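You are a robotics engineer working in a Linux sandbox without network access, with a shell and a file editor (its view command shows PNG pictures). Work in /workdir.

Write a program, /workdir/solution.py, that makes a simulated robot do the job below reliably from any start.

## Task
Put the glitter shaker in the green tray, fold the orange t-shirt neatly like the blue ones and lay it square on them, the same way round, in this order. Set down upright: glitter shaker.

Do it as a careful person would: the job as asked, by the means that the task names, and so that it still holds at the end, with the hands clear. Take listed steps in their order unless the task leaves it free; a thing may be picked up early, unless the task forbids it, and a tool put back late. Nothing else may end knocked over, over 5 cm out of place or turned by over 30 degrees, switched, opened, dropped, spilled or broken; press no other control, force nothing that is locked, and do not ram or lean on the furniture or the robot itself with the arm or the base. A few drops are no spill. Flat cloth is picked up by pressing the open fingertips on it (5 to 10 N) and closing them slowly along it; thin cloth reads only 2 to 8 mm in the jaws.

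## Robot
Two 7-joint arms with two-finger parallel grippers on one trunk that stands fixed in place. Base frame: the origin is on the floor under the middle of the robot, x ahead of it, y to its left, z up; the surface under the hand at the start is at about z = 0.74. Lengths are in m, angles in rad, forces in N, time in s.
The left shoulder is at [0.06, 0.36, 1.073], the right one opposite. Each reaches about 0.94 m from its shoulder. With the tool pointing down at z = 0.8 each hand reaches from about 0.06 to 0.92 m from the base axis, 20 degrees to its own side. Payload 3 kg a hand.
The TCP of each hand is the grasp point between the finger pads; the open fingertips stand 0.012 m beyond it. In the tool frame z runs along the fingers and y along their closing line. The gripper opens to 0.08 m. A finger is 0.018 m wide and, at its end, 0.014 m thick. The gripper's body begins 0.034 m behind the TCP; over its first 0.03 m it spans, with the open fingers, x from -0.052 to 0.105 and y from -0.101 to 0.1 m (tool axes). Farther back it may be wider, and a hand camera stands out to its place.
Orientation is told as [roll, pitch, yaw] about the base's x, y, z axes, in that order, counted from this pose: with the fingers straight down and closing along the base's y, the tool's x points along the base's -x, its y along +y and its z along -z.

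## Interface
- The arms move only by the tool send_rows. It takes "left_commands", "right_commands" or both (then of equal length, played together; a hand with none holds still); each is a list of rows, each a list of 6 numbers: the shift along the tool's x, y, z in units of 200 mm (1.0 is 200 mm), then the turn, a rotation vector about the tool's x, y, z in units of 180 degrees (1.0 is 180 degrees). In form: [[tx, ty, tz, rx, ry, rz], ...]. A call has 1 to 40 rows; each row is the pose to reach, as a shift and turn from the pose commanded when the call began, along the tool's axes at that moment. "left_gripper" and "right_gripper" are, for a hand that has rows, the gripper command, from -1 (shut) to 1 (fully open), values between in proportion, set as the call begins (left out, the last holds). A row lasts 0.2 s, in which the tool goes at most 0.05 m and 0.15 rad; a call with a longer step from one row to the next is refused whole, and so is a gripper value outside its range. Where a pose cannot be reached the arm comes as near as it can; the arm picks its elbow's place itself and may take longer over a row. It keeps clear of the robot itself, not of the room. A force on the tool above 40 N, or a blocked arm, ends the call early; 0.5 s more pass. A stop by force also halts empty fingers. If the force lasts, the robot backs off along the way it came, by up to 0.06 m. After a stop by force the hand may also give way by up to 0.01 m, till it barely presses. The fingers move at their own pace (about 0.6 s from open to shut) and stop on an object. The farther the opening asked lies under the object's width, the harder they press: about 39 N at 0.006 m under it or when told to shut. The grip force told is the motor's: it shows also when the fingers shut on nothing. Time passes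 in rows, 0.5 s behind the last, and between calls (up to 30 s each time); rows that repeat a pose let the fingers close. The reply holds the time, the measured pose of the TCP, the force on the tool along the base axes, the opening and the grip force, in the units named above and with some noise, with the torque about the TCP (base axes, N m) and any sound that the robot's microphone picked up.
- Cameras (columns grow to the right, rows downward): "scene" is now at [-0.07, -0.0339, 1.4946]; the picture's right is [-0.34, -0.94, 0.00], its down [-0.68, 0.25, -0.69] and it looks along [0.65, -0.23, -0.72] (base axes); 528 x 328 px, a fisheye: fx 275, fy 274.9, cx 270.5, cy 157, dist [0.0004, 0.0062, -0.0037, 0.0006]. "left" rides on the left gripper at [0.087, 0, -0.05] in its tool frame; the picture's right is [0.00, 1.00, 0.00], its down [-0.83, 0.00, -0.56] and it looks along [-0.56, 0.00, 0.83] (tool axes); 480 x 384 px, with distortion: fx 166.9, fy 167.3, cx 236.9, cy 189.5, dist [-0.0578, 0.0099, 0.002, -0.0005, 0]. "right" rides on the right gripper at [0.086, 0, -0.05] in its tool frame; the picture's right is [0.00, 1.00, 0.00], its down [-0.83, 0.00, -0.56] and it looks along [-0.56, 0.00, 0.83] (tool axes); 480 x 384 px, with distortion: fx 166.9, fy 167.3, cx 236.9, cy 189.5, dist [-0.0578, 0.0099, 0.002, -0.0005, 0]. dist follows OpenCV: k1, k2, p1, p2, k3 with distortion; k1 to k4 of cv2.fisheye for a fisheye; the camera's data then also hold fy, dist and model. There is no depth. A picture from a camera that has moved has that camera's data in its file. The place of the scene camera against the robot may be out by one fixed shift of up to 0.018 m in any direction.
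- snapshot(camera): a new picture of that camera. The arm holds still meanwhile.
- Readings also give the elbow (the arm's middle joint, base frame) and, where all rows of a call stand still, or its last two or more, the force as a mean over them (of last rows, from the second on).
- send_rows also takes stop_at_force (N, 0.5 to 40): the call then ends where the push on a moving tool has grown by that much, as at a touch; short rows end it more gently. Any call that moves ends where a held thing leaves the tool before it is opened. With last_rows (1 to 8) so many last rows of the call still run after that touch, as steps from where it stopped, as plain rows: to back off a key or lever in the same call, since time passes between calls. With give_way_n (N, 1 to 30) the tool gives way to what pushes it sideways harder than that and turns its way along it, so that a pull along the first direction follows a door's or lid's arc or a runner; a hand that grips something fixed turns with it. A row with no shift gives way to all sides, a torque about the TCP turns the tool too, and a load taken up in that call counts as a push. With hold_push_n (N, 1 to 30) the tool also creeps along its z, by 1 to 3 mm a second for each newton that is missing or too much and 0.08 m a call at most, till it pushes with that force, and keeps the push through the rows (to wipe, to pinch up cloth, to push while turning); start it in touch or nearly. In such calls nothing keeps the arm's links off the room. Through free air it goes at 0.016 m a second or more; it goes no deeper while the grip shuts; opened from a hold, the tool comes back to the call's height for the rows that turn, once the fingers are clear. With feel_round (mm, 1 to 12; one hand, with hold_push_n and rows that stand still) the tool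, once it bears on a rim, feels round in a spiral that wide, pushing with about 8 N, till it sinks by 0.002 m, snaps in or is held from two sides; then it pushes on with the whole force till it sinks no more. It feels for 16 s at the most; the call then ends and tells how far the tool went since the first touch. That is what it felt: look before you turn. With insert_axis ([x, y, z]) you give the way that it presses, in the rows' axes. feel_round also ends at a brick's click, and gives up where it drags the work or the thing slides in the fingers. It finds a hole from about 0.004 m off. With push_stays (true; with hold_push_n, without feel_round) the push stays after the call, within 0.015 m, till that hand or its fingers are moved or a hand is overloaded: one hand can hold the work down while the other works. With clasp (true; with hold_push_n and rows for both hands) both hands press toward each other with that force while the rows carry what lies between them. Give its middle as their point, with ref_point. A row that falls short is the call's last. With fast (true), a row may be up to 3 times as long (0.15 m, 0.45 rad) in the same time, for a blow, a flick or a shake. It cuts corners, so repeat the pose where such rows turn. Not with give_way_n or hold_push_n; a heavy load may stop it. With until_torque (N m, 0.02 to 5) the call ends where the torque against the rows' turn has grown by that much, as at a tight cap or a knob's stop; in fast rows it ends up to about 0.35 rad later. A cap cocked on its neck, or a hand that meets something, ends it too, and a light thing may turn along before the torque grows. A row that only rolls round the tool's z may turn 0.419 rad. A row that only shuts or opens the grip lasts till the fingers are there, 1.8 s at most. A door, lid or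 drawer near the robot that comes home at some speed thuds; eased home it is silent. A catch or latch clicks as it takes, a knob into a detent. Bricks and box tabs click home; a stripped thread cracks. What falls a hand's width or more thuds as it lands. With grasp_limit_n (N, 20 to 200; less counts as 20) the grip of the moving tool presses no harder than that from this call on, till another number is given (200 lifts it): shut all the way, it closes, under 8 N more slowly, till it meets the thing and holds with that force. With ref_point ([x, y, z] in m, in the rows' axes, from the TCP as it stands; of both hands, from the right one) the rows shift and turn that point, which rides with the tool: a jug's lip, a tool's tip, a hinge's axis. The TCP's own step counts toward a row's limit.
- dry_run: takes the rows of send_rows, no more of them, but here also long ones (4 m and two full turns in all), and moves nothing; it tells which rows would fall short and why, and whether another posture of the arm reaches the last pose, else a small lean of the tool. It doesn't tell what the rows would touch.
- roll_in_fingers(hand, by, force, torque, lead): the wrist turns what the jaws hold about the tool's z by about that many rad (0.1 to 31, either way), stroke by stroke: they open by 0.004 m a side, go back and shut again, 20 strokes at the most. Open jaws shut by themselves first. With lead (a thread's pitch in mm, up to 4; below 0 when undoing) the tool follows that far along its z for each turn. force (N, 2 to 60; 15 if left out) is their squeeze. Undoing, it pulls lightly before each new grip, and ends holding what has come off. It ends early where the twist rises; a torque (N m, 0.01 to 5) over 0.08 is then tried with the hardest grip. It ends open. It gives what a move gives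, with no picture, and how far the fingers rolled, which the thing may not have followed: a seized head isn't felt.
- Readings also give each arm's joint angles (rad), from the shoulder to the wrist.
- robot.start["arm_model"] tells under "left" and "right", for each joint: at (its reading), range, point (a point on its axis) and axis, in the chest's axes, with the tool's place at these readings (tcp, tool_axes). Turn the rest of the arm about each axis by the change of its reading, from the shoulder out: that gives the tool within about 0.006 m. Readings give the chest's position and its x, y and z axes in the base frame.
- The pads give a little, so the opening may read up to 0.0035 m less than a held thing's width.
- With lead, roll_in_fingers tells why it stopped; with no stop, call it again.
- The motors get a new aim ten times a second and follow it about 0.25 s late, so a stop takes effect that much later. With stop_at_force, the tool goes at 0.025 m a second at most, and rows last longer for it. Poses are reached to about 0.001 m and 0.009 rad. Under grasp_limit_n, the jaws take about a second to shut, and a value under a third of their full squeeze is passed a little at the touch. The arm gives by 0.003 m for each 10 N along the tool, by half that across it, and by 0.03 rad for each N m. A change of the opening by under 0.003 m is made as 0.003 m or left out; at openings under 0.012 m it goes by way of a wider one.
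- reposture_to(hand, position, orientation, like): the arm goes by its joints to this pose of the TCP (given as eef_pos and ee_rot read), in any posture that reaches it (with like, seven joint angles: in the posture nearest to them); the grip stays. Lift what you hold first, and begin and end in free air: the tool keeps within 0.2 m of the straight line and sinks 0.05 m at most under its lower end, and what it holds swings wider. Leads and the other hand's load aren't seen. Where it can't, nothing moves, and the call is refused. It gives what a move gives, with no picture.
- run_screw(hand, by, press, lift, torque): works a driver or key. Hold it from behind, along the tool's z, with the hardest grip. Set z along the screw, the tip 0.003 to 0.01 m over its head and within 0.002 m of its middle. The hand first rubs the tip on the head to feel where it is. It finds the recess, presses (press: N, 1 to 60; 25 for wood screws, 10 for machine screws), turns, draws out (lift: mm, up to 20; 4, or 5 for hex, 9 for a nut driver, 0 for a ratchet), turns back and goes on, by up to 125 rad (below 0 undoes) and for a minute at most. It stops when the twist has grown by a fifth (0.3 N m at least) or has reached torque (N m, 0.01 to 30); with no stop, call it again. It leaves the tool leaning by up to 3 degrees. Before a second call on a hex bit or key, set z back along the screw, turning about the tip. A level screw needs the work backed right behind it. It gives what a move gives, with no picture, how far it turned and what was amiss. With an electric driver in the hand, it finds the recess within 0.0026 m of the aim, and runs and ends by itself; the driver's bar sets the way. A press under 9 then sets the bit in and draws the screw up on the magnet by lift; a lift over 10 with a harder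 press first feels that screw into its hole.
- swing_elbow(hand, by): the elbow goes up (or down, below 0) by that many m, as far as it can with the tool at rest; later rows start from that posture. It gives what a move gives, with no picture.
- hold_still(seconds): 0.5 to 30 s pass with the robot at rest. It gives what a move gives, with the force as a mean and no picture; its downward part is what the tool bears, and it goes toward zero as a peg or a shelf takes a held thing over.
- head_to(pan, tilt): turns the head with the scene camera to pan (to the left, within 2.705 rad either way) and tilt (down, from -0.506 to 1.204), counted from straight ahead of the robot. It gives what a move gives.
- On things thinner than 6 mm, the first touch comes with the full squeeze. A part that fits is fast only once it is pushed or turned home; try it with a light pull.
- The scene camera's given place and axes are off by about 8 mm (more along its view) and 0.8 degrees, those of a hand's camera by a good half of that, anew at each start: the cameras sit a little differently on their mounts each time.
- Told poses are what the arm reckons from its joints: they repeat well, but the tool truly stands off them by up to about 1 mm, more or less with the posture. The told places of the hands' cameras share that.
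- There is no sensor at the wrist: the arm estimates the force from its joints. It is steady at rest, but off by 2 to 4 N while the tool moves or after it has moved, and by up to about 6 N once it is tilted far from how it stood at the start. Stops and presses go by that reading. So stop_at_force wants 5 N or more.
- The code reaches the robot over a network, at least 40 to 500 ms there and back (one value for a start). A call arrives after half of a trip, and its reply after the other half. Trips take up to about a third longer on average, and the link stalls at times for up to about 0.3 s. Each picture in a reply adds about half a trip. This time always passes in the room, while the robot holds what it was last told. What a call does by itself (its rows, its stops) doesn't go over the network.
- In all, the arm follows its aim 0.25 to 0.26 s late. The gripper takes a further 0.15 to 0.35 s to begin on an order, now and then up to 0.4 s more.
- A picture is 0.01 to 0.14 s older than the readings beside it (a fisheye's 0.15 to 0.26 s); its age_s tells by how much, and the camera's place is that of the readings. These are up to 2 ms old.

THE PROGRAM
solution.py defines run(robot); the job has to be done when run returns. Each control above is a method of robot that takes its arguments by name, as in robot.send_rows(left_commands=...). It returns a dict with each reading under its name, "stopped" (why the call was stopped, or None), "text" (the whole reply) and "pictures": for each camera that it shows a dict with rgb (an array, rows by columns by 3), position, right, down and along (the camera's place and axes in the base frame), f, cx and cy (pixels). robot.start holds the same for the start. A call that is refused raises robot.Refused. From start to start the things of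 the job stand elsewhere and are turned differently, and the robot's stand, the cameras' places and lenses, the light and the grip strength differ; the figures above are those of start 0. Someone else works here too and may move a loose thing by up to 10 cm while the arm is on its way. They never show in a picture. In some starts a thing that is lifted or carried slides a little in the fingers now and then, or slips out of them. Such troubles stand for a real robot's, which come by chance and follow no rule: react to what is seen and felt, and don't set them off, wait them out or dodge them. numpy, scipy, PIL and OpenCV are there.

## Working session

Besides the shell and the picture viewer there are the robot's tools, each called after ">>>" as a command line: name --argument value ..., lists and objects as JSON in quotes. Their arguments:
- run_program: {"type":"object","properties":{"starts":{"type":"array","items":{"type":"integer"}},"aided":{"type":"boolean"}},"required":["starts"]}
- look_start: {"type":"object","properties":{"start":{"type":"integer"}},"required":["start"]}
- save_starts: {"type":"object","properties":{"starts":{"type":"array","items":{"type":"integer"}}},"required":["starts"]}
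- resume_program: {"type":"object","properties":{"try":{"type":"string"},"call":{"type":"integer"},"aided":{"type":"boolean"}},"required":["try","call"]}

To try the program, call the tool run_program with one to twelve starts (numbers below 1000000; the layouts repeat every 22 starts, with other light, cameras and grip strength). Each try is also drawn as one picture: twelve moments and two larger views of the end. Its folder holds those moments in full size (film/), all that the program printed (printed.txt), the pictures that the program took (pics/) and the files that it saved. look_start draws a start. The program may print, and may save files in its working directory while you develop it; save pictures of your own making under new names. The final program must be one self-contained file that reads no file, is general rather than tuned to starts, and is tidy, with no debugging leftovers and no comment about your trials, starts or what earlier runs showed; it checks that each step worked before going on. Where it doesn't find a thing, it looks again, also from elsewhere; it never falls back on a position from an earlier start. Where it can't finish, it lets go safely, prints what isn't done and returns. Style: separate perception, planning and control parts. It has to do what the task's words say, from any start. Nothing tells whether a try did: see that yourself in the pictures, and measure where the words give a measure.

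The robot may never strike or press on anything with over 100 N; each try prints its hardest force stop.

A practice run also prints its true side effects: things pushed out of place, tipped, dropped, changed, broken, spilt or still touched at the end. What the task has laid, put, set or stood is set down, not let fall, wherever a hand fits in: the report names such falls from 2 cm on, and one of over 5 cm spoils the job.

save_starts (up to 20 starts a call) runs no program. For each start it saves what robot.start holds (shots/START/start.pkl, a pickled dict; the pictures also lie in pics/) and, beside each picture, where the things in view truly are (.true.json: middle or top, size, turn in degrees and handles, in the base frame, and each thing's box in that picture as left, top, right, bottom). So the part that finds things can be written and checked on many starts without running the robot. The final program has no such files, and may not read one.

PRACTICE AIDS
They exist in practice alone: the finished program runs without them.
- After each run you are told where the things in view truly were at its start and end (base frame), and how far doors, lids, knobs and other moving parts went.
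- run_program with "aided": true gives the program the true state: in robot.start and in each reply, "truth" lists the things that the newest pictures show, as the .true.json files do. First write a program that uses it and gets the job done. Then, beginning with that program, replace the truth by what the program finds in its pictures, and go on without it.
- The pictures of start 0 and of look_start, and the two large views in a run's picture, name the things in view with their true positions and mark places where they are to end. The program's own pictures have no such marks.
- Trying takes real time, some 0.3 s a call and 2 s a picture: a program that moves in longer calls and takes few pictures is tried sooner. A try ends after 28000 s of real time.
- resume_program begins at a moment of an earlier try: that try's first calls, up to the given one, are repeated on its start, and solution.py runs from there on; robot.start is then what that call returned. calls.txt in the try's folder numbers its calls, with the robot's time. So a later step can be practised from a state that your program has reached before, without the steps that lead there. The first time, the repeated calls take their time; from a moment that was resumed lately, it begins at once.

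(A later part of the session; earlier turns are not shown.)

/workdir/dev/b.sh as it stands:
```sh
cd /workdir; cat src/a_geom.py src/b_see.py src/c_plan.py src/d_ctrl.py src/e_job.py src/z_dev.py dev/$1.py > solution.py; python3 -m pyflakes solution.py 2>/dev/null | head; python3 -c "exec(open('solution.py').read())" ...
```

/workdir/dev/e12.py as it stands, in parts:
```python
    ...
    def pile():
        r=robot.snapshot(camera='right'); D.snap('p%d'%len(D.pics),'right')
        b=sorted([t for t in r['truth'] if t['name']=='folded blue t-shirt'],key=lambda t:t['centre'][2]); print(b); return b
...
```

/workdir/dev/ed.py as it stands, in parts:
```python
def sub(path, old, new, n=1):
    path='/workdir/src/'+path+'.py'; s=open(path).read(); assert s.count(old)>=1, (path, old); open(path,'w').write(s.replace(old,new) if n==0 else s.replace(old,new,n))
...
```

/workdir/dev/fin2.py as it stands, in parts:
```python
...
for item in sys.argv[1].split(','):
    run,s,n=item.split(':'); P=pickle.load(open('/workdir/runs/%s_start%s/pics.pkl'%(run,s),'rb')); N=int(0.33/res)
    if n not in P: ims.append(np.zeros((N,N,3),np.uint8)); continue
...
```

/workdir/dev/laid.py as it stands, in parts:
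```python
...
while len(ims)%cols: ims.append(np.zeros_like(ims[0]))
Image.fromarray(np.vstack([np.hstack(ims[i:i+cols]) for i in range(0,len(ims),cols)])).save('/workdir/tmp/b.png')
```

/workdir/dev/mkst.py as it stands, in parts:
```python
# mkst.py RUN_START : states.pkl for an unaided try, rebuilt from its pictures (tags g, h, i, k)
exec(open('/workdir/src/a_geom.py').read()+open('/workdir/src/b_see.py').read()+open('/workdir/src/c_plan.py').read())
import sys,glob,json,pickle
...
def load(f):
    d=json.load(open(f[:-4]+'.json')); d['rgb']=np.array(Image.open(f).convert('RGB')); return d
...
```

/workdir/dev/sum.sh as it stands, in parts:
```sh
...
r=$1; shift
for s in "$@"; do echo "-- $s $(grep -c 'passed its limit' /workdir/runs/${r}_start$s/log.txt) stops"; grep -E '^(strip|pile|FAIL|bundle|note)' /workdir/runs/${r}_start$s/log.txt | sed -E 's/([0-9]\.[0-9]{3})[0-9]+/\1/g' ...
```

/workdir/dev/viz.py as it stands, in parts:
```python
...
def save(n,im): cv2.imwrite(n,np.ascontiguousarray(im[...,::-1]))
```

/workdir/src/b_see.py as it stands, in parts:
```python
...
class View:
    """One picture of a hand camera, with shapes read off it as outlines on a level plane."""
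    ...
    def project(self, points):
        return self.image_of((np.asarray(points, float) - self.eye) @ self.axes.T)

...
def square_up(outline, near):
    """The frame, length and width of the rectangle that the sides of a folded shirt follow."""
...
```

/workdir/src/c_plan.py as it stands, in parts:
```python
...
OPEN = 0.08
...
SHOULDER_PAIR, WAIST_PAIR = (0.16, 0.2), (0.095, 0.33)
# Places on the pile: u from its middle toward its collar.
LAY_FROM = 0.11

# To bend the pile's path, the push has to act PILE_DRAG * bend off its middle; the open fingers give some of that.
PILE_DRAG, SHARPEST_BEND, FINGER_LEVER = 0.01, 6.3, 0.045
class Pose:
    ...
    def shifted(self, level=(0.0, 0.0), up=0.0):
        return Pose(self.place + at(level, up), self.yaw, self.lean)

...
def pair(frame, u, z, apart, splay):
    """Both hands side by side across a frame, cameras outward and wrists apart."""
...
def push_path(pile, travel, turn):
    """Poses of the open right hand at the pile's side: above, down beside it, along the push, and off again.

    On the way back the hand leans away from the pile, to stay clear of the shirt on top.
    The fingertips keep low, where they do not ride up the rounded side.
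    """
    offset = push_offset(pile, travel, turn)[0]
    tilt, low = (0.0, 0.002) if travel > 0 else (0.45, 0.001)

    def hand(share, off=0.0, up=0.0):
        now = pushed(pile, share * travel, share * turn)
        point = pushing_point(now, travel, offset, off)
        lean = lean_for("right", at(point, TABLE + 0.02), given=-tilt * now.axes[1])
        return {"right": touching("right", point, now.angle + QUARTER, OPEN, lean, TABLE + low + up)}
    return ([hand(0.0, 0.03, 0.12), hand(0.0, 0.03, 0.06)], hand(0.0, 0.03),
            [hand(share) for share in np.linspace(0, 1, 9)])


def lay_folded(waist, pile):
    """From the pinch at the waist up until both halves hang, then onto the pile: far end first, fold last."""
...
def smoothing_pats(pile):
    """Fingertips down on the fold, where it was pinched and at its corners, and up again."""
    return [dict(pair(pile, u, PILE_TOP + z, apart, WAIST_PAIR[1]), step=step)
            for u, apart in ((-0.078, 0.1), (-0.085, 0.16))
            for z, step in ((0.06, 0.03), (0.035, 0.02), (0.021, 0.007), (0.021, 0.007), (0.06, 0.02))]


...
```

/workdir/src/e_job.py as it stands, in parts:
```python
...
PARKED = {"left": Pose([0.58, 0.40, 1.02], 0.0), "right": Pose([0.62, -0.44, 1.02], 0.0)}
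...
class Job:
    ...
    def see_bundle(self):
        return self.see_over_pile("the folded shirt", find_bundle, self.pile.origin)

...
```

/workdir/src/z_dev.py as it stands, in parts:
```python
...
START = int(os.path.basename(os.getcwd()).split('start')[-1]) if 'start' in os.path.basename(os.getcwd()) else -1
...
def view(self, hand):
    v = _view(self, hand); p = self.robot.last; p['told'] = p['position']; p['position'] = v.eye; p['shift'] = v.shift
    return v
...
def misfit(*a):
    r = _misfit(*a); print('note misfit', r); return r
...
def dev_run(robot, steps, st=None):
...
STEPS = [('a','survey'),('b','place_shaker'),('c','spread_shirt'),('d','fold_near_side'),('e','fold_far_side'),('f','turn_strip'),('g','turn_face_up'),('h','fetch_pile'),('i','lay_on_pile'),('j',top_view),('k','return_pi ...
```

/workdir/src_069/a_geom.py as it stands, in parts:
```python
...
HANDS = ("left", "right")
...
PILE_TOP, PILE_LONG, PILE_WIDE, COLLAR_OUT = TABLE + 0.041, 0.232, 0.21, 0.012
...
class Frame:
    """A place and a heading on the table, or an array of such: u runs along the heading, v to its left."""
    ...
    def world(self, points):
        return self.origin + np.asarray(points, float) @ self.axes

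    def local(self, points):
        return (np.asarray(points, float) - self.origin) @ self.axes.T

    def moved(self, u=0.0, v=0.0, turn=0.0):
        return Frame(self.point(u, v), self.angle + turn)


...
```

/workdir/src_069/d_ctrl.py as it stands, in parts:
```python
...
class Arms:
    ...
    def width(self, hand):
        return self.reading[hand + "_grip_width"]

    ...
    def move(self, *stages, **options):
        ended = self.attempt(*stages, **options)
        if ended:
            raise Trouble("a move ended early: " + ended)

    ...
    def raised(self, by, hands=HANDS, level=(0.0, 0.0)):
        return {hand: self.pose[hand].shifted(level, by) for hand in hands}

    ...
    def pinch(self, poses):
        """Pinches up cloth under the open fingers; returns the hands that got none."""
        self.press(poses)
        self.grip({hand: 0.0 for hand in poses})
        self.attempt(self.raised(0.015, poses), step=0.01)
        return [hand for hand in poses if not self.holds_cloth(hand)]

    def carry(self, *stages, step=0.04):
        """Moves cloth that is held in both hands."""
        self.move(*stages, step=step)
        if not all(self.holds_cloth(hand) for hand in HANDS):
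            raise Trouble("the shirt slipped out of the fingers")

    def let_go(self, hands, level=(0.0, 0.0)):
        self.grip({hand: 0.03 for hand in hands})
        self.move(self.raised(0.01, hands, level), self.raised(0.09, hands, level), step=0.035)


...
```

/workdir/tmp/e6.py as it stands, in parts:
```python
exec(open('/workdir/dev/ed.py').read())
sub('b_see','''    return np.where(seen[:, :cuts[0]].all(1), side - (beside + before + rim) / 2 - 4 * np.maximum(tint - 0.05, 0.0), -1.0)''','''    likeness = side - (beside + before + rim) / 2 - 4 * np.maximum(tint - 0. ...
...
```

```bash
cd /workdir; grep -E 'PIC' runs/071_start239/log.txt | cut -c1-170; cat > dev/grid.py <<'E'
import sys,pickle
from PIL import Image,ImageDraw
P=pickle.load(open('/workdir/runs/%s/pics.pkl'%sys.argv[1],'rb')); ks=sys.argv[2:] or list(P)
cols=4; w,h=480,330
W=Image.new('RGB',(w*cols,h*((len(ks)+cols-1)//cols)))
for i,k in enumerate(ks):
    im=Image.fromarray(P[k]['rgb']).crop((0,0,w,h)); ImageDraw.Draw(im).text((4,4),k,fill=(255,255,0)); W.paste(im,(w*(i%cols),h*(i//cols)))
W.save('/workdir/tmp/a.png')
E
python3 dev/grid.py 071_start239
```

```text
  7 PIC i0r glitter [0.765, 0.345, 0.77] 158.0 0 | shirt ABCD [[0.508, 0.108, 0.695], [0.49, 0.013, 0.7], [0.732, -0.025, 0.741], [0.726, 0.206, 0.742]] N [0.832, 0.092, 
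  8 PIC i1s glitter [0.765, 0.345, 0.77] 158.0 0 | shirt ABCD [[0.508, 0.108, 0.695], [0.49, 0.013, 0.7], [0.732, -0.025, 0.741], [0.726, 0.206, 0.742]] N [0.832, 0.092, 
  10 PIC i2r glitter [0.765, 0.345, 0.77] 158.0 0 | shirt ABCD [[0.675, 0.118, 0.824], [0.653, -0.007, 0.836], [0.685, -0.011, 0.856], [0.676, 0.115, 0.863]] N [0.72, 0.0
  11 PIC i3l glitter [0.765, 0.345, 0.77] 158.0 0 | shirt ABCD [[0.675, 0.118, 0.825], [0.648, -0.003, 0.836], [0.677, -0.011, 0.855], [0.674, 0.115, 0.863]] N [0.713, 0.
  12 PIC i4s glitter [0.765, 0.345, 0.77] 158.0 0 | shirt ABCD [[0.671, 0.118, 0.824], [0.655, -0.006, 0.835], [0.686, -0.009, 0.855], [0.672, 0.115, 0.863]] N [0.712, 0.
  14 PIC i5r glitter [0.765, 0.345, 0.77] 158.0 0 | shirt ABCD [[0.76, -0.115, 0.825], [0.813, -0.223, 0.831], [0.846, -0.219, 0.856], [0.763, -0.122, 0.863]] N [0.806, -
  15 PIC i6l glitter [0.765, 0.345, 0.77] 158.0 0 | shirt ABCD [[0.759, -0.117, 0.824], [0.806, -0.224, 0.831], [0.839, -0.225, 0.856], [0.763, -0.122, 0.863]] N [0.809, 
  16 PIC i7s glitter [0.765, 0.345, 0.77] 158.0 0 | shirt ABCD [[0.761, -0.115, 0.824], [0.807, -0.22, 0.83], [0.84, -0.22, 0.855], [0.766, -0.121, 0.863]] N [0.809, -0.1
  18 PIC i8r glitter [0.765, 0.345, 0.77] 158.0 0 | shirt ABCD [[0.76, -0.115, 0.789], [0.808, -0.222, 0.795], [0.841, -0.221, 0.82], [0.763, -0.121, 0.828]] N [0.811, -0
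  20 PIC i9r glitter [0.765, 0.345, 0.77] 158.0 0 | shirt ABCD [[0.759, -0.113, 0.788], [0.815, -0.225, 0.783], [0.834, -0.227, 0.798], [0.742, -0.135, 0.803]] N [0.798, 
  22 PIC i10r glitter [0.765, 0.345, 0.77] 158.0 0 | shirt ABCD [[0.757, -0.112, 0.787], [0.815, -0.225, 0.784], [0.828, -0.23, 0.781], [0.738, -0.139, 0.79]] N [0.803, -
  24 PIC i11r glitter [0.765, 0.345, 0.77] 158.0 0 | shirt ABCD [[0.753, -0.115, 0.786], [0.809, -0.226, 0.786], [0.82, -0.229, 0.783], [0.736, -0.143, 0.791]] N [0.8, -0
  26 PIC i12r shirt ABCD [[0.753, -0.118, 0.787], [0.799, -0.231, 0.786], [0.813, -0.232, 0.787], [0.73, -0.155, 0.795]] N [0.794, -0.133, 0.782] | folded  [0.695, -0.199
```

View /workdir/tmp/a.png

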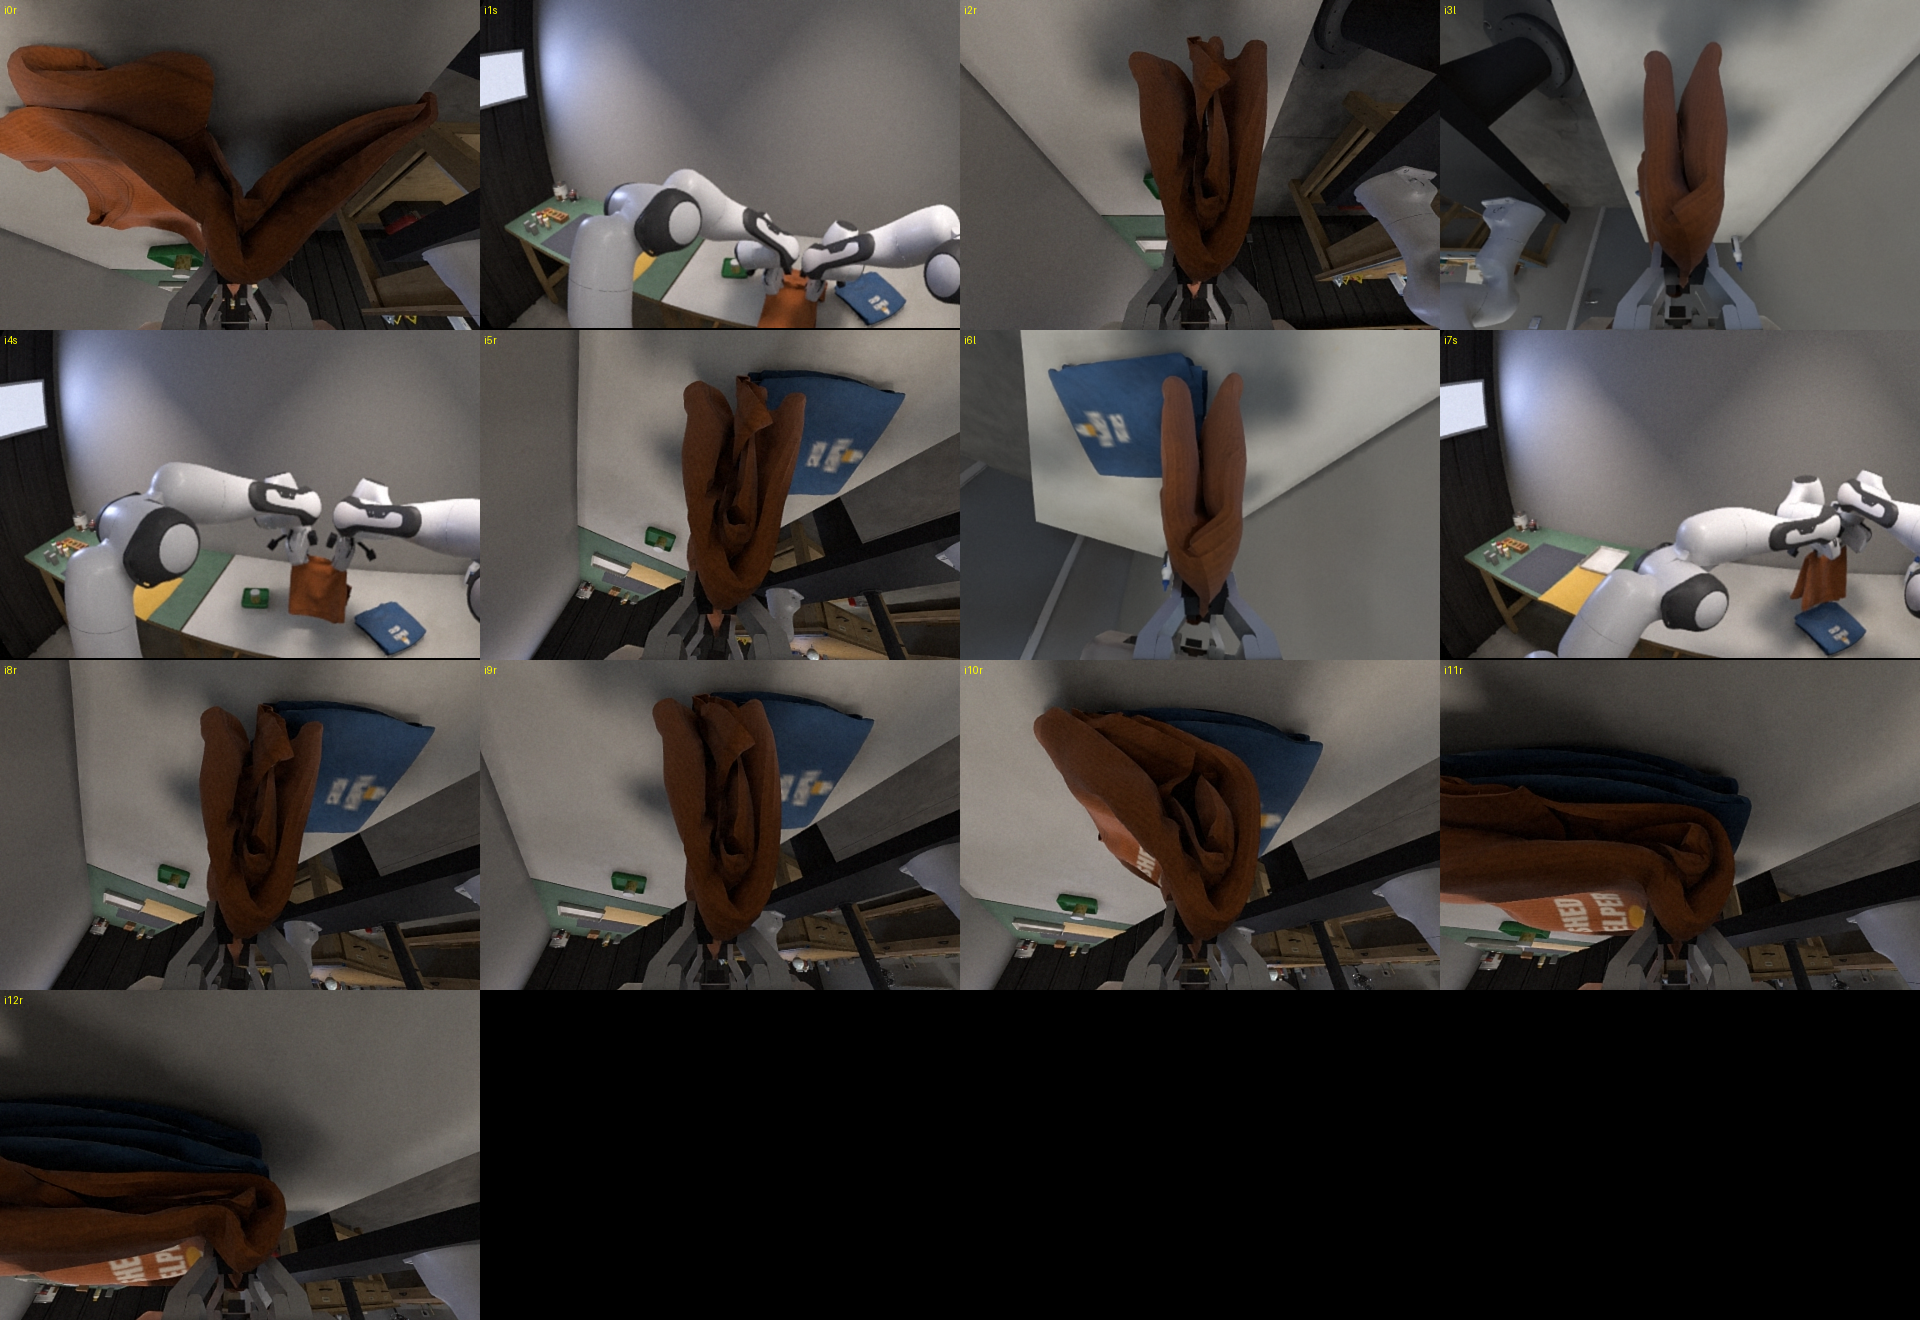

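```bash
cd /workdir; python3 - <<'E'
exec(open('/workdir/dev/ed.py').read())
sub('c_plan','''    tilt, low = (0.0, 0.002) if travel > 0 else (0.45, 0.001)''','''    tilt, low = (0.0, 0.002) if travel > 0 else (RETURN_LEAN, 0.001)''')
sub('c_plan','''LAY_FROM = 0.11
''','''LAY_FROM = 0.11
RETURN_LEAN = 0.45
''')
E
cat dev/ed.py; cat > dev/t21.py <<'E'
def relay(job):
    arms = job.arms
    frame, long, wide = square_up(job.see_bundle(), job.pile.angle)
    print('note bundle', job.pile.local(frame.origin), np.degrees(frame.angle - job.pile.angle), long, wide)
    inset, opening = (0.036, 0.04) if START % 4 < 2 else (0.028, 0.04)
    fold = frame.moved(inset - long / 2)
    poses = pair(fold, 0.0, PILE_TOP + 0.018, *WAIST_PAIR)
    arms.move({"right": poses["right"].shifted(up=0.13)}, {"left": poses["left"].shifted(up=0.13)},
              {hand: poses[hand].shifted(up=0.09) for hand in HANDS}, grip=dict.fromkeys(HANDS, opening))
    print('note missed', arms.pinch(poses), arms.width('left'), arms.width('right'))
    rise, lay = lay_folded(fold, job.pile)
    up = [pair(fold, u, PILE_TOP + z, *WAIST_PAIR) for u, z in ((0.02, 0.07), (0.09, 0.15), (0.17, 0.23))]
    arms.carry(*up, rise[-1], step=0.03)
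    job.eyes.view('right')
    arms.carry(*lay, step=0.025)
    arms.let_go(HANDS, -0.015 * job.pile.axes[0])
    arms.move(*smoothing_pats(job.pile), grip=dict.fromkeys(HANDS, 0.012))
    arms.move(arms.raised(0.08), {"left": PARKED["left"]}, grip=dict.fromkeys(HANDS, OPEN))
    misfit(job.see_bundle(), job.pile)
NEAT = 0.06
RETURN_LEAN = 0.62 if START % 2 else 0.75
def run(robot):
    dev_run(robot, STEPS[:10] + [('r', relay), ('s', top_view)] + STEPS[10:])
E
bash dev/b.sh t21
```

```text
def sub(path, old, new, n=1):
    path='/workdir/src/'+path+'.py'; s=open(path).read(); assert s.count(old)>=1, (path, old); open(path,'w').write(s.replace(old,new) if n==0 else s.replace(old,new,n))
def redef(path, name, new):
    """replace a whole top-level function or method"""
    import re
    path='/workdir/src/'+path+'.py'; s=open(path).read()
    m=re.search(r'^( *)def %s\(.*?\n(?=\n*(?:\1(?:def |class |@|[A-Za-z#])| {0,3}[A-Za-z#])|\n*\Z)'%name, s, re.S|re.M)
    assert m, name
    open(path,'w').write(s[:m.start()]+(new.strip('\n')+'\n' if new.strip() else '')+(s[m.end():] if new.strip() else s[m.end():].lstrip('\n')))
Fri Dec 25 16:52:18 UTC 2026
```

>>> run_program --starts '[239,240,237,236,233,226,232,238,15,14,19,17]' --aided true

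```text
start 239: the program ran to its end; ended at 339 s after 146 calls; force stops 0; side effects: none; picture: runs/072_start239/film.png
truly, at the start (base frame, m): glitter shaker middle [0.66, -0.283, 0.766], turned 158.0 degrees; green tray top [0.773, 0.348, 0.744], turned -77.0 degrees; orange t-shirt middle [0.781, 0.059, 0.75], its own corners (two of the hem, then the upper outer ends) [[0.717, 0.152, 0.767], [0.696, 0.111, 0.742], [0.779, 0.243, 0.758], [0.755, -0.212, 0.741]], the middle of its top edge [0.752, -0.022, 0.772], 42% lying open; small tray middle [0.773, 0.348, 0.752], turned -77.0 degrees
truly, at the end (base frame, m): glitter shaker middle [0.766, 0.345, 0.77], turned 158.0 degrees; green tray top [0.773, 0.348, 0.744], turned -77.0 degrees; orange t-shirt middle [0.731, -0.487, 0.793], its own corners (two of the hem, then the upper outer ends) [[0.802, -0.507, 0.809], [0.801, -0.551, 0.786], [0.804, -0.585, 0.791], [0.798, -0.495, 0.797]], the middle of its top edge [0.822, -0.536, 0.793], 27% lying open; folded blue t-shirt middle [0.733, -0.478, 0.771], turned -110.0 degrees; folded blue t-shirt middle [0.74, -0.484, 0.75], turned -112.0 degrees; small tray middle [0.773, 0.348, 0.752], turned -77.0 degrees
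DONE

start 240: the program ran to its end; ended at 370 s after 162 calls; force stops 0; side effects: none; picture: runs/072_start240/film.png
truly, at the start (base frame, m): glitter shaker middle [0.631, -0.247, 0.766], turned 143.0 degrees; green tray top [0.761, 0.285, 0.744], turned -55.0 degrees; orange t-shirt middle [0.688, 0.012, 0.75], its own corners (two of the hem, then the upper outer ends) [[0.617, 0.1, 0.767], [0.599, 0.058, 0.742], [0.672, 0.195, 0.758], [0.682, -0.261, 0.741]], the middle of its top edge [0.665, -0.071, 0.772], 42% lying open; folded blue t-shirt middle [0.706, -0.526, 0.771], turned -111.0 degrees; folded blue t-shirt middle [0.712, -0.535, 0.75], turned -113.0 degrees; small tray middle [0.761, 0.285, 0.752], turned -55.0 degrees
truly, at the end (base frame, m): glitter shaker middle [0.755, 0.291, 0.77], turned 115.0 degrees; green tray top [0.761, 0.285, 0.744], turned -55.0 degrees; orange t-shirt middle [0.706, -0.539, 0.796], its own corners (two of the hem, then the upper outer ends) [[0.795, -0.522, 0.79], [0.779, -0.629, 0.785], [0.777, -0.619, 0.789], [0.751, -0.527, 0.803]], the middle of its top edge [0.811, -0.55, 0.783], 27% lying open; folded blue t-shirt middle [0.713, -0.524, 0.771], turned -101.0 degrees; folded blue t-shirt middle [0.721, -0.535, 0.75], turned -104.0 degrees; small tray middle [0.761, 0.285, 0.752], turned -55.0 degrees
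DONE

start 237: the program ran to its end; ended at 340 s after 153 calls; force stops 0; side effects: none; picture: runs/072_start237/film.png
truly, at the start (base frame, m): glitter shaker middle [0.695, -0.235, 0.766], turned 15.0 degrees; green tray top [0.652, 0.351, 0.744], turned -92.0 degrees; orange t-shirt middle [0.754, 0.089, 0.75], its own corners (two of the hem, then the upper outer ends) [[0.694, 0.186, 0.767], [0.672, 0.146, 0.742], [0.761, 0.274, 0.758], [0.714, -0.18, 0.741]], the middle of its top edge [0.72, 0.01, 0.772], 42% lying open; small tray middle [0.652, 0.351, 0.752], turned -92.0 degrees; folded blue t-shirt middle [0.757, -0.425, 0.771], turned -104.0 degrees; folded blue t-shirt middle [0.764, -0.438, 0.75], turned -106.0 degrees
truly, at the end (base frame, m): glitter shaker middle [0.651, 0.353, 0.77], turned -13.0 degrees; green tray top [0.652, 0.351, 0.744], turned -92.0 degrees; orange t-shirt middle [0.746, -0.442, 0.796], its own corners (two of the hem, then the upper outer ends) [[0.817, -0.455, 0.797], [0.825, -0.49, 0.787], [0.798, -0.507, 0.801], [0.799, -0.404, 0.803]], the middle of its top edge [0.843, -0.474, 0.795], 26% lying open; folded blue t-shirt middle [0.753, -0.426, 0.771], turned -103.0 degrees; small tray middle [0.652, 0.351, 0.752], turned -92.0 degrees; folded blue t-shirt middle [0.76, -0.436, 0.75], turned -105.0 degrees
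DONE

start 236: the program ran to its end; ended at 343 s after 146 calls; force stops 0; side effects: none; picture: runs/072_start236/film.png
truly, at the start (base frame, m): glitter shaker middle [0.596, -0.2, 0.766], turned 52.0 degrees; green tray top [0.792, 0.428, 0.744], turned -126.0 degrees; orange t-shirt middle [0.759, 0.162, 0.75], its own corners (two of the hem, then the upper outer ends) [[0.693, 0.254, 0.767], [0.674, 0.213, 0.742], [0.753, 0.347, 0.758], [0.739, -0.11, 0.741]], the middle of its top edge [0.732, 0.081, 0.772], 42% lying open
truly, at the end (base frame, m): glitter shaker middle [0.786, 0.426, 0.77], turned 52.0 degrees; green tray top [0.792, 0.428, 0.744], turned -126.0 degrees; orange t-shirt middle [0.775, -0.423, 0.794], its own corners (two of the hem, then the upper outer ends) [[0.888, -0.438, 0.789], [0.862, -0.5, 0.789], [0.831, -0.5, 0.794], [0.815, -0.403, 0.793]], the middle of its top edge [0.874, -0.426, 0.804], 27% lying open; folded blue t-shirt middle [0.781, -0.399, 0.771], turned -100.0 degrees; folded blue t-shirt middle [0.79, -0.408, 0.75], turned -101.0 degrees; small tray middle [0.792, 0.428, 0.752], turned -126.0 degrees
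DONE

start 233: the program ran to its end; ended at 392 s after 155 calls; force stops 0; side effects: none; picture: runs/072_start233/film.png
truly, at the start (base frame, m): glitter shaker middle [0.63, -0.32, 0.766], turned 38.0 degrees; green tray top [0.758, 0.342, 0.744], turned -78.0 degrees; orange t-shirt middle [0.726, 0.051, 0.75], its own corners (two of the hem, then the upper outer ends) [[0.66, 0.143, 0.767], [0.64, 0.102, 0.742], [0.72, 0.236, 0.758], [0.704, -0.221, 0.741]], the middle of its top edge [0.698, -0.03, 0.772], 42% lying open; small tray middle [0.758, 0.342, 0.752], turned -78.0 degrees
truly, at the end (base frame, m): glitter shaker middle [0.75, 0.344, 0.77], turned 56.0 degrees; green tray top [0.758, 0.342, 0.744], turned -78.0 degrees; orange t-shirt middle [0.751, -0.508, 0.796], its own corners (two of the hem, then the upper outer ends) [[0.869, -0.49, 0.784], [0.841, -0.579, 0.784], [0.814, -0.582, 0.803], [0.782, -0.473, 0.804]], the middle of its top edge [0.846, -0.511, 0.795], 26% lying open; folded blue t-shirt middle [0.754, -0.497, 0.771], turned -99.0 degrees; folded blue t-shirt middle [0.762, -0.51, 0.75], turned -101.0 degrees; small tray middle [0.758, 0.342, 0.752], turned -78.0 degrees
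DONE

start 226: the program ran to its end; ended at 406 s after 161 calls; force stops 0; side effects: none; picture: runs/072_start226/film.png
truly, at the start (base frame, m): glitter shaker middle [0.662, -0.22, 0.766], turned 36.0 degrees; green tray top [0.736, 0.392, 0.744], turned -91.0 degrees; orange t-shirt middle [0.785, 0.103, 0.75], its own corners (two of the hem, then the upper outer ends) [[0.719, 0.195, 0.767], [0.7, 0.154, 0.742], [0.779, 0.288, 0.758], [0.765, -0.169, 0.741]], the middle of its top edge [0.758, 0.022, 0.772], 42% lying open; small tray middle [0.736, 0.392, 0.752], turned -91.0 degrees
truly, at the end (base frame, m): glitter shaker middle [0.732, 0.392, 0.77], turned 37.0 degrees; green tray top [0.736, 0.392, 0.744], turned -91.0 degrees; orange t-shirt middle [0.722, -0.441, 0.795], its own corners (two of the hem, then the upper outer ends) [[0.821, -0.409, 0.785], [0.803, -0.504, 0.786], [0.803, -0.471, 0.785], [0.766, -0.418, 0.793]], the middle of its top edge [0.828, -0.446, 0.783], 27% lying open; folded blue t-shirt middle [0.722, -0.43, 0.771], turned -89.0 degrees; folded blue t-shirt middle [0.731, -0.434, 0.75], turned -92.0 degrees; small tray middle [0.736, 0.392, 0.752], turned -91.0 degrees
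DONE

start 232: the program ran to its end; ended at 406 s after 170 calls; force stops 0; side effects: none; picture: runs/072_start232/film.png
truly, at the start (base frame, m): glitter shaker middle [0.647, -0.236, 0.766], turned -32.0 degrees; green tray top [0.719, 0.327, 0.744], turned -82.0 degrees; orange t-shirt middle [0.766, 0.045, 0.75], its own corners (two of the hem, then the upper outer ends) [[0.702, 0.139, 0.767], [0.681, 0.098, 0.742], [0.765, 0.229, 0.758], [0.737, -0.226, 0.741]], the middle of its top edge [0.736, -0.036, 0.772], 42% lying open; small tray middle [0.719, 0.327, 0.752], turned -82.0 degrees; folded blue t-shirt middle [0.769, -0.462, 0.771], turned -97.0 degrees; folded blue t-shirt middle [0.778, -0.477, 0.75], turned -99.0 degrees
truly, at the end (base frame, m): glitter shaker middle [0.715, 0.324, 0.77], turned -33.0 degrees; green tray top [0.719, 0.327, 0.744], turned -82.0 degrees; orange t-shirt middle [0.77, -0.461, 0.802], its own corners (two of the hem, then the upper outer ends) [[0.84, -0.401, 0.783], [0.84, -0.521, 0.783], [0.818, -0.536, 0.805], [0.832, -0.438, 0.785]], the middle of its top edge [0.865, -0.441, 0.785], 25% lying open; folded blue t-shirt middle [0.754, -0.467, 0.771], turned -86.0 degrees; folded blue t-shirt middle [0.769, -0.464, 0.75], turned -87.0 degrees; small tray middle [0.719, 0.327, 0.752], turned -82.0 degrees
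DONE

start 238: the program ran to its end; ended at 358 s after 156 calls; force stops 0; side effects: none; picture: runs/072_start238/film.png
truly, at the start (base frame, m): glitter shaker middle [0.729, -0.305, 0.766], turned -120.0 degrees; green tray top [0.743, 0.315, 0.744], turned -118.0 degrees; orange t-shirt middle [0.704, 0.048, 0.75], its own corners (two of the hem, then the upper outer ends) [[0.648, 0.146, 0.767], [0.624, 0.108, 0.742], [0.718, 0.232, 0.758], [0.653, -0.22, 0.741]], the middle of its top edge [0.667, -0.03, 0.772], 42% lying open; small tray middle [0.743, 0.315, 0.752], turned -118.0 degrees; folded blue t-shirt middle [0.684, -0.468, 0.771], turned -96.0 degrees; folded blue t-shirt middle [0.693, -0.482, 0.75], turned -99.0 degrees
truly, at the end (base frame, m): glitter shaker middle [0.736, 0.314, 0.77], turned -163.0 degrees; green tray top [0.743, 0.315, 0.744], turned -118.0 degrees; orange t-shirt middle [0.68, -0.475, 0.794], its own corners (two of the hem, then the upper outer ends) [[0.775, -0.436, 0.787], [0.781, -0.514, 0.786], [0.739, -0.499, 0.793], [0.713, -0.456, 0.791]], the middle of its top edge [0.804, -0.469, 0.782], 28% lying open; folded blue t-shirt middle [0.686, -0.467, 0.771], turned -87.0 degrees; folded blue t-shirt middle [0.698, -0.468, 0.75], turned -89.0 degrees; small tray middle [0.743, 0.315, 0.752], turned -118.0 degrees
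DONE

start 15: the program ran to its end; ended at 410 s after 150 calls; force stops 0; side effects: none; picture: runs/072_start15/film.png
truly, at the start (base frame, m): glitter shaker middle [0.67, -0.227, 0.766], turned 88.0 degrees; green tray top [0.793, 0.328, 0.744], turned -62.0 degrees; orange t-shirt middle [0.76, 0.047, 0.75], its own corners (two of the hem, then the upper outer ends) [[0.701, 0.144, 0.767], [0.678, 0.104, 0.742], [0.768, 0.232, 0.758], [0.719, -0.222, 0.741]], the middle of its top edge [0.726, -0.032, 0.772], 42% lying open; small tray middle [0.793, 0.328, 0.752], turned -62.0 degrees
truly, at the end (base frame, m): glitter shaker middle [0.79, 0.328, 0.77], turned 59.0 degrees; green tray top [0.793, 0.328, 0.744], turned -62.0 degrees; orange t-shirt middle [0.741, -0.496, 0.793], its own corners (two of the hem, then the upper outer ends) [[0.84, -0.456, 0.786], [0.838, -0.507, 0.792], [0.803, -0.519, 0.793], [0.794, -0.463, 0.792]], the middle of its top edge [0.857, -0.465, 0.783], 29% lying open; folded blue t-shirt middle [0.747, -0.492, 0.771], turned -76.0 degrees; folded blue t-shirt middle [0.76, -0.488, 0.75], turned -79.0 degrees; small tray middle [0.793, 0.328, 0.752], turned -62.0 degrees
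DONE

start 14: the program ran to its end; ended at 362 s after 162 calls; force stops 0; side effects: hs pile was pushed out of place; picture: runs/072_start14/film.png
truly, at the start (base frame, m): glitter shaker middle [0.788, -0.342, 0.766], turned 146.0 degrees; green tray top [0.68, 0.333, 0.744], turned -52.0 degrees; orange t-shirt middle [0.808, 0.06, 0.75], its own corners (two of the hem, then the upper outer ends) [[0.74, 0.151, 0.767], [0.721, 0.109, 0.742], [0.797, 0.245, 0.758], [0.795, -0.212, 0.741]], the middle of its top edge [0.783, -0.021, 0.772], 42% lying open; small tray middle [0.68, 0.333, 0.752], turned -52.0 degrees; folded blue t-shirt middle [0.78, -0.501, 0.771], turned -89.0 degrees
truly, at the end (base frame, m): glitter shaker middle [0.675, 0.335, 0.77], turned 88.0 degrees; green tray top [0.68, 0.333, 0.744], turned -52.0 degrees; orange t-shirt middle [0.72, -0.387, 0.793], its own corners (two of the hem, then the upper outer ends) [[0.803, -0.305, 0.791], [0.833, -0.386, 0.792], [0.762, -0.35, 0.804], [0.745, -0.321, 0.798]], the middle of its top edge [0.829, -0.342, 0.784], 29% lying open; folded blue t-shirt middle [0.724, -0.374, 0.771], turned -65.0 degrees; folded blue t-shirt middle [0.736, -0.372, 0.75], turned -67.0 degrees; small tray middle [0.68, 0.333, 0.752], turned -52.0 degrees
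FAIL k Trouble('it does not slide there')

start 19: the program ran to its end; ended at 356 s after 156 calls; force stops 0; side effects: none; picture: runs/072_start19/film.png
truly, at the start (base frame, m): glitter shaker middle [0.66, -0.283, 0.766], turned 158.0 degrees; green tray top [0.773, 0.348, 0.744], turned -77.0 degrees; orange t-shirt middle [0.781, 0.059, 0.75], its own corners (two of the hem, then the upper outer ends) [[0.717, 0.152, 0.767], [0.696, 0.111, 0.742], [0.779, 0.243, 0.758], [0.755, -0.212, 0.741]], the middle of its top edge [0.752, -0.022, 0.772], 42% lying open; small tray middle [0.773, 0.348, 0.752], turned -77.0 degrees; folded blue t-shirt middle [0.737, -0.477, 0.771], turned -113.0 degrees; folded blue t-shirt middle [0.743, -0.485, 0.75], turned -115.0 degrees
truly, at the end (base frame, m): glitter shaker middle [0.767, 0.348, 0.77], turned 158.0 degrees; green tray top [0.773, 0.348, 0.744], turned -77.0 degrees; orange t-shirt middle [0.727, -0.486, 0.795], its own corners (two of the hem, then the upper outer ends) [[0.816, -0.492, 0.789], [0.81, -0.558, 0.793], [0.775, -0.497, 0.792], [0.792, -0.472, 0.797]], the middle of its top edge [0.832, -0.528, 0.788], 28% lying open; folded blue t-shirt middle [0.734, -0.477, 0.771], turned -110.0 degrees; folded blue t-shirt middle [0.741, -0.484, 0.75], turned -112.0 degrees; small tray middle [0.773, 0.348, 0.752], turned -77.0 degrees
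DONE

start 17: the program ran to its end; ended at 363 s after 148 calls; force stops 0; side effects: none; picture: runs/072_start17/film.png
truly, at the start (base frame, m): glitter shaker middle [0.695, -0.235, 0.766], turned 15.0 degrees; green tray top [0.652, 0.351, 0.744], turned -92.0 degrees; orange t-shirt middle [0.754, 0.089, 0.75], its own corners (two of the hem, then the upper outer ends) [[0.694, 0.186, 0.767], [0.672, 0.146, 0.742], [0.761, 0.274, 0.758], [0.714, -0.18, 0.741]], the middle of its top edge [0.72, 0.01, 0.772], 42% lying open; small tray middle [0.652, 0.351, 0.752], turned -92.0 degrees; folded blue t-shirt middle [0.757, -0.425, 0.771], turned -104.0 degrees; folded blue t-shirt middle [0.764, -0.438, 0.75], turned -106.0 degrees
truly, at the end (base frame, m): glitter shaker middle [0.647, 0.351, 0.77], turned -14.0 degrees; green tray top [0.652, 0.351, 0.744], turned -92.0 degrees; orange t-shirt middle [0.748, -0.429, 0.795], its own corners (two of the hem, then the upper outer ends) [[0.84, -0.4, 0.783], [0.812, -0.518, 0.798], [0.762, -0.479, 0.789], [0.851, -0.373, 0.782]], the middle of its top edge [0.834, -0.467, 0.787], 28% lying open; folded blue t-shirt middle [0.746, -0.425, 0.771], turned -106.0 degrees; small tray middle [0.652, 0.351, 0.752], turned -92.0 degrees; folded blue t-shirt middle [0.754, -0.432, 0.75], turned -107.0 degrees
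DONE
```

```bash
cd /workdir; for s in 239 237 233 15 19 17 240 236 226 232 238 14; do echo $s $(grep -E '^note' runs/072_start$s/log.txt | sed -E 's/([0-9]\.[0-9]{3})[0-9]+/\1/g'| tr '\n' ' '); grep '^bundle' runs/072_start$s/log.txt | cut -c1-150; done; cat > dev/tops.py <<'E'
# tops.py RUN tags starts... : top views
exec(open('/workdir/src/a_geom.py').read()+open('/workdir/src/b_see.py').read())
import sys,pickle
from PIL import Image
res=0.0016; N=200; cols=[]
for s in sys.argv[3:]:
    P=pickle.load(open('/workdir/runs/%s_start%s/pics.pkl'%(sys.argv[1],s),'rb')); col=[]
    for tag in sys.argv[2]:
        ks=[k for k in P if k.startswith(tag) and 'pile' in P[k]]
        if not ks: col.append(np.zeros((N,N,3),np.uint8)); continue
        p=P[ks[-1]]; v=View(p); pile=Frame(*p['pile'])
        g=(np.arange(N)-N/2)*res; U,V=np.meshgrid(-g,-g,indexing='ij'); W=pile.world(np.stack([U,V],-1).reshape(-1,2))
        px=v.project(np.c_[W,np.full(len(W),0.79)]).reshape(N,N,2).astype(np.float32)
        im=cv2.remap(v.rgb,px[...,0],px[...,1],cv2.INTER_CUBIC); im=np.clip(im*(190/np.percentile(im,90)),0,255).astype(np.uint8).copy()
        h=N//2; cv2.rectangle(im,(h-int(0.1075/res),h-int(0.122/res)),(h+int(0.1075/res),h+int(0.122/res)),(0,255,255),1)
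        cv2.putText(im,s+tag,(2,12),0,0.4,(0,0,0),1); col.append(im)
    cols.append(np.vstack(col))
while len(cols)>6 and len(cols)%6: cols.append(np.zeros_like(cols[0]))
Image.fromarray(np.vstack([np.hstack(cols[i:i+6]) for i in range(0,len(cols),6)])).save('/workdir/tmp/b.png')
E
python3 dev/tops.py 072 jsl 239 237 233 15 19 17 240 236 226 232 238 14
```

```text
239 note misfit 0.011 note bundle [-0.005 0.003] 3.477 0.232 0.201 note missed [] 0.007 0.003 note misfit 0.013
bundle [[103, 109], [-121, 83], [-108, -97], [117, -88]] neck [120, 10] top 0.821 home [-47, 265] 62
bundle [[100, 107], [-120, 86], [-99, -77], [67, -147]] neck [106, -15] top 0.816 home [-49, 263] 63
bundle [[-120, 80], [-102, -85], [63, -150], [99, 97]] neck [103, -24] top 0.816 home [-3, 3] 4
237 note misfit 0.011 note bundle [-0.008 -0.004] 0.342 0.231 0.201 note missed [] 0.007 0.003 note misfit 0.013
bundle [[122, 88], [-115, 90], [-108, -97], [108, -107]] neck [117, -7] top 0.816 home [-54, 221] 54
bundle [[112, 89], [-111, 94], [-103, -80], [80, -133]] neck [102, -9] top 0.828 home [-54, 221] 53
bundle [[-113, 84], [-111, -91], [73, -142], [110, 71]] neck [98, -27] top 0.828 home [-3, 2] 2
233 note misfit 0.012 note bundle [-0.009 -0.003] -1.053 0.229 0.197 note missed [] 0.004 0.004 note misfit 0.013
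bundle [[114, 95], [-116, 86], [-111, -91], [99, -110]] neck [117, -3] top 0.821 home [-68, 283] 50
bundle [[89, 113], [-118, 82], [-99, -83], [74, -129]] neck [94, 9] top 0.823 home [-68, 283] 50
bundle [[-118, 76], [-101, -89], [74, -132], [88, 106]] neck [93, 1] top 0.823 home [6, 7] 3
15 note misfit 0.015 note bundle [-0.009 -0.002] 0.304 0.230 0.203 note missed [] 0.005 0.007 note misfit 0.019
bundle [[113, 103], [-120, 84], [-116, -93], [114, -108]] neck [119, 2] top 0.819 home [-105, 287] 5
bundle [[105, 112], [-115, 97], [-123, -84], [104, -108]] neck [112, 1] top 0.816 home [-106, 286] 5
bundle [[106, 111], [-115, 98], [-123, -86], [105, -110]] neck [113, 0] top 0.816 home [-4, 3] -5
19 note misfit 0.013 note bundle [-0.012 -0.002] 0.440 0.232 0.201 note missed [] 0.007 0.006 note misfit 0.008
bundle [[112, 98], [-123, 87], [-111, -102], [112, -100]] neck [118, -1] top 0.821 home [-49, 272] 61
bundle [[114, 87], [-117, 89], [-116, -93], [109, -103]] neck [113, -2] top 0.825 home [-49, 272] 61
bundle [[-116, 81], [-121, -101], [103, -115], [114, 75]] neck [110, -14] top 0.825 home [-2, 6] 3
17 note misfit 0.012 note bundle [-0.014 0.001] 0.883 0.225 0.199 note missed [] 0.002 0.007 note misfit 0.041
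bundle [[104, 107], [-113, 95], [-120, -89], [99, -88]] neck [102, 22] top 0.821 home [-54, 225] 55
bundle [[74, 152], [-92, 85], [-119, -86], [82, -123]] neck [96, -9] top 0.825 home [-54, 225] 55
bundle [[-89, 83], [-121, -88], [104, -108], [91, 117]] neck [96, -16] top 0.823 home [-9, 2] -1
240 note misfit 0.012 note bundle [-0.009 0.000] -0.593 0.236 0.193 note missed [] 0.003 0.003 note misfit 0.027
bundle [[120, 93], [-119, 87], [-110, -95], [117, -99]] neck [121, 1] top 0.821 home [-48, 276] 59
bundle [[96, 108], [-109, 83], [-93, -89], [89, -135]] neck [103, 2] top 0.822 home [-48, 276] 59
bundle [[-112, 77], [-98, -98], [89, -132], [94, 99]] neck [101, -7] top 0.822 home [7, 5] 11
236 note misfit 0.025 note bundle [-0.009 -0.009] -4.756 0.228 0.213 note missed [] 0.004 0.003 note misfit 0.019
bundle [[119, 92], [-117, 85], [-119, -90], [94, -118]] neck [116, -8] top 0.815 home [-46, 193] 53
bundle [[88, 115], [-107, 85], [-97, -87], [71, -133]] neck [99, 9] top 0.82 home [-46, 193] 53
bundle [[-109, 71], [-102, -104], [65, -144], [87, 96]] neck [96, -10] top 0.82 home [5, -5] 5
226 note misfit 0.014 note bundle [-0.009 -0.003] 1.412 0.234 0.198 note missed [] 0.004 0.003 note misfit 0.009
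bundle [[121, 91], [-114, 82], [-111, -89], [115, -104]] neck [117, -7] top 0.822 home [-44, 232] 51
bundle [[110, 98], [-107, 90], [-108, -79], [83, -129]] neck [109, -7] top 0.82 home [-44, 232] 51
bundle [[-109, 85], [-114, -85], [91, -126], [110, 87]] neck [106, -18] top 0.82 home [-1, 6] 18
232 note misfit 0.011 note bundle [-0.007 0.005] 1.786 0.230 0.196 note missed [] 0.002 0.002 note misfit 0.030
bundle [[124, 107], [-114, 89], [-98, -92], [116, -92]] neck [123, 7] top 0.823 home [-71, 255] 46
bundle [[89, 138], [-93, 88], [-93, -68], [109, -96]] neck [110, 21] top 0.839 home [-71, 255] 46
bundle [[92, 125], [-92, 86], [-93, -71], [110, -100]] neck [113, 18] top 0.837 home [-16, -3] 12
238 note misfit 0.018 note bundle [-0.011 0.000] -0.003 0.239 0.200 note missed [] 0.006 0.007 note misfit 0.011
bundle [[114, 104], [-115, 97], [-119, -95], [111, -102]] neck [119, 6] top 0.818 home [-38, 255] 30
bundle [[111, 109], [-114, 96], [-119, -88], [112, -106]] neck [119, 1] top 0.819 home [-38, 255] 30
bundle [[111, 100], [-112, 93], [-124, -92], [107, -116]] neck [118, -8] top 0.819 home [3, 5] 10
14 note misfit 0.015 note bundle [-0.008 -0.008] -1.039 0.235 0.212 note missed [] 0.008 0.007 note misfit 0.016
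bundle [[108, 86], [-110, 99], [-114, -105], [112, -119]] neck [119, -14] top 0.817 home [-90, 318] 33
bundle [[101, 107], [-113, 106], [-121, -95], [106, -115]] neck [112, -4] top 0.814 home [-93, 317] 32
```

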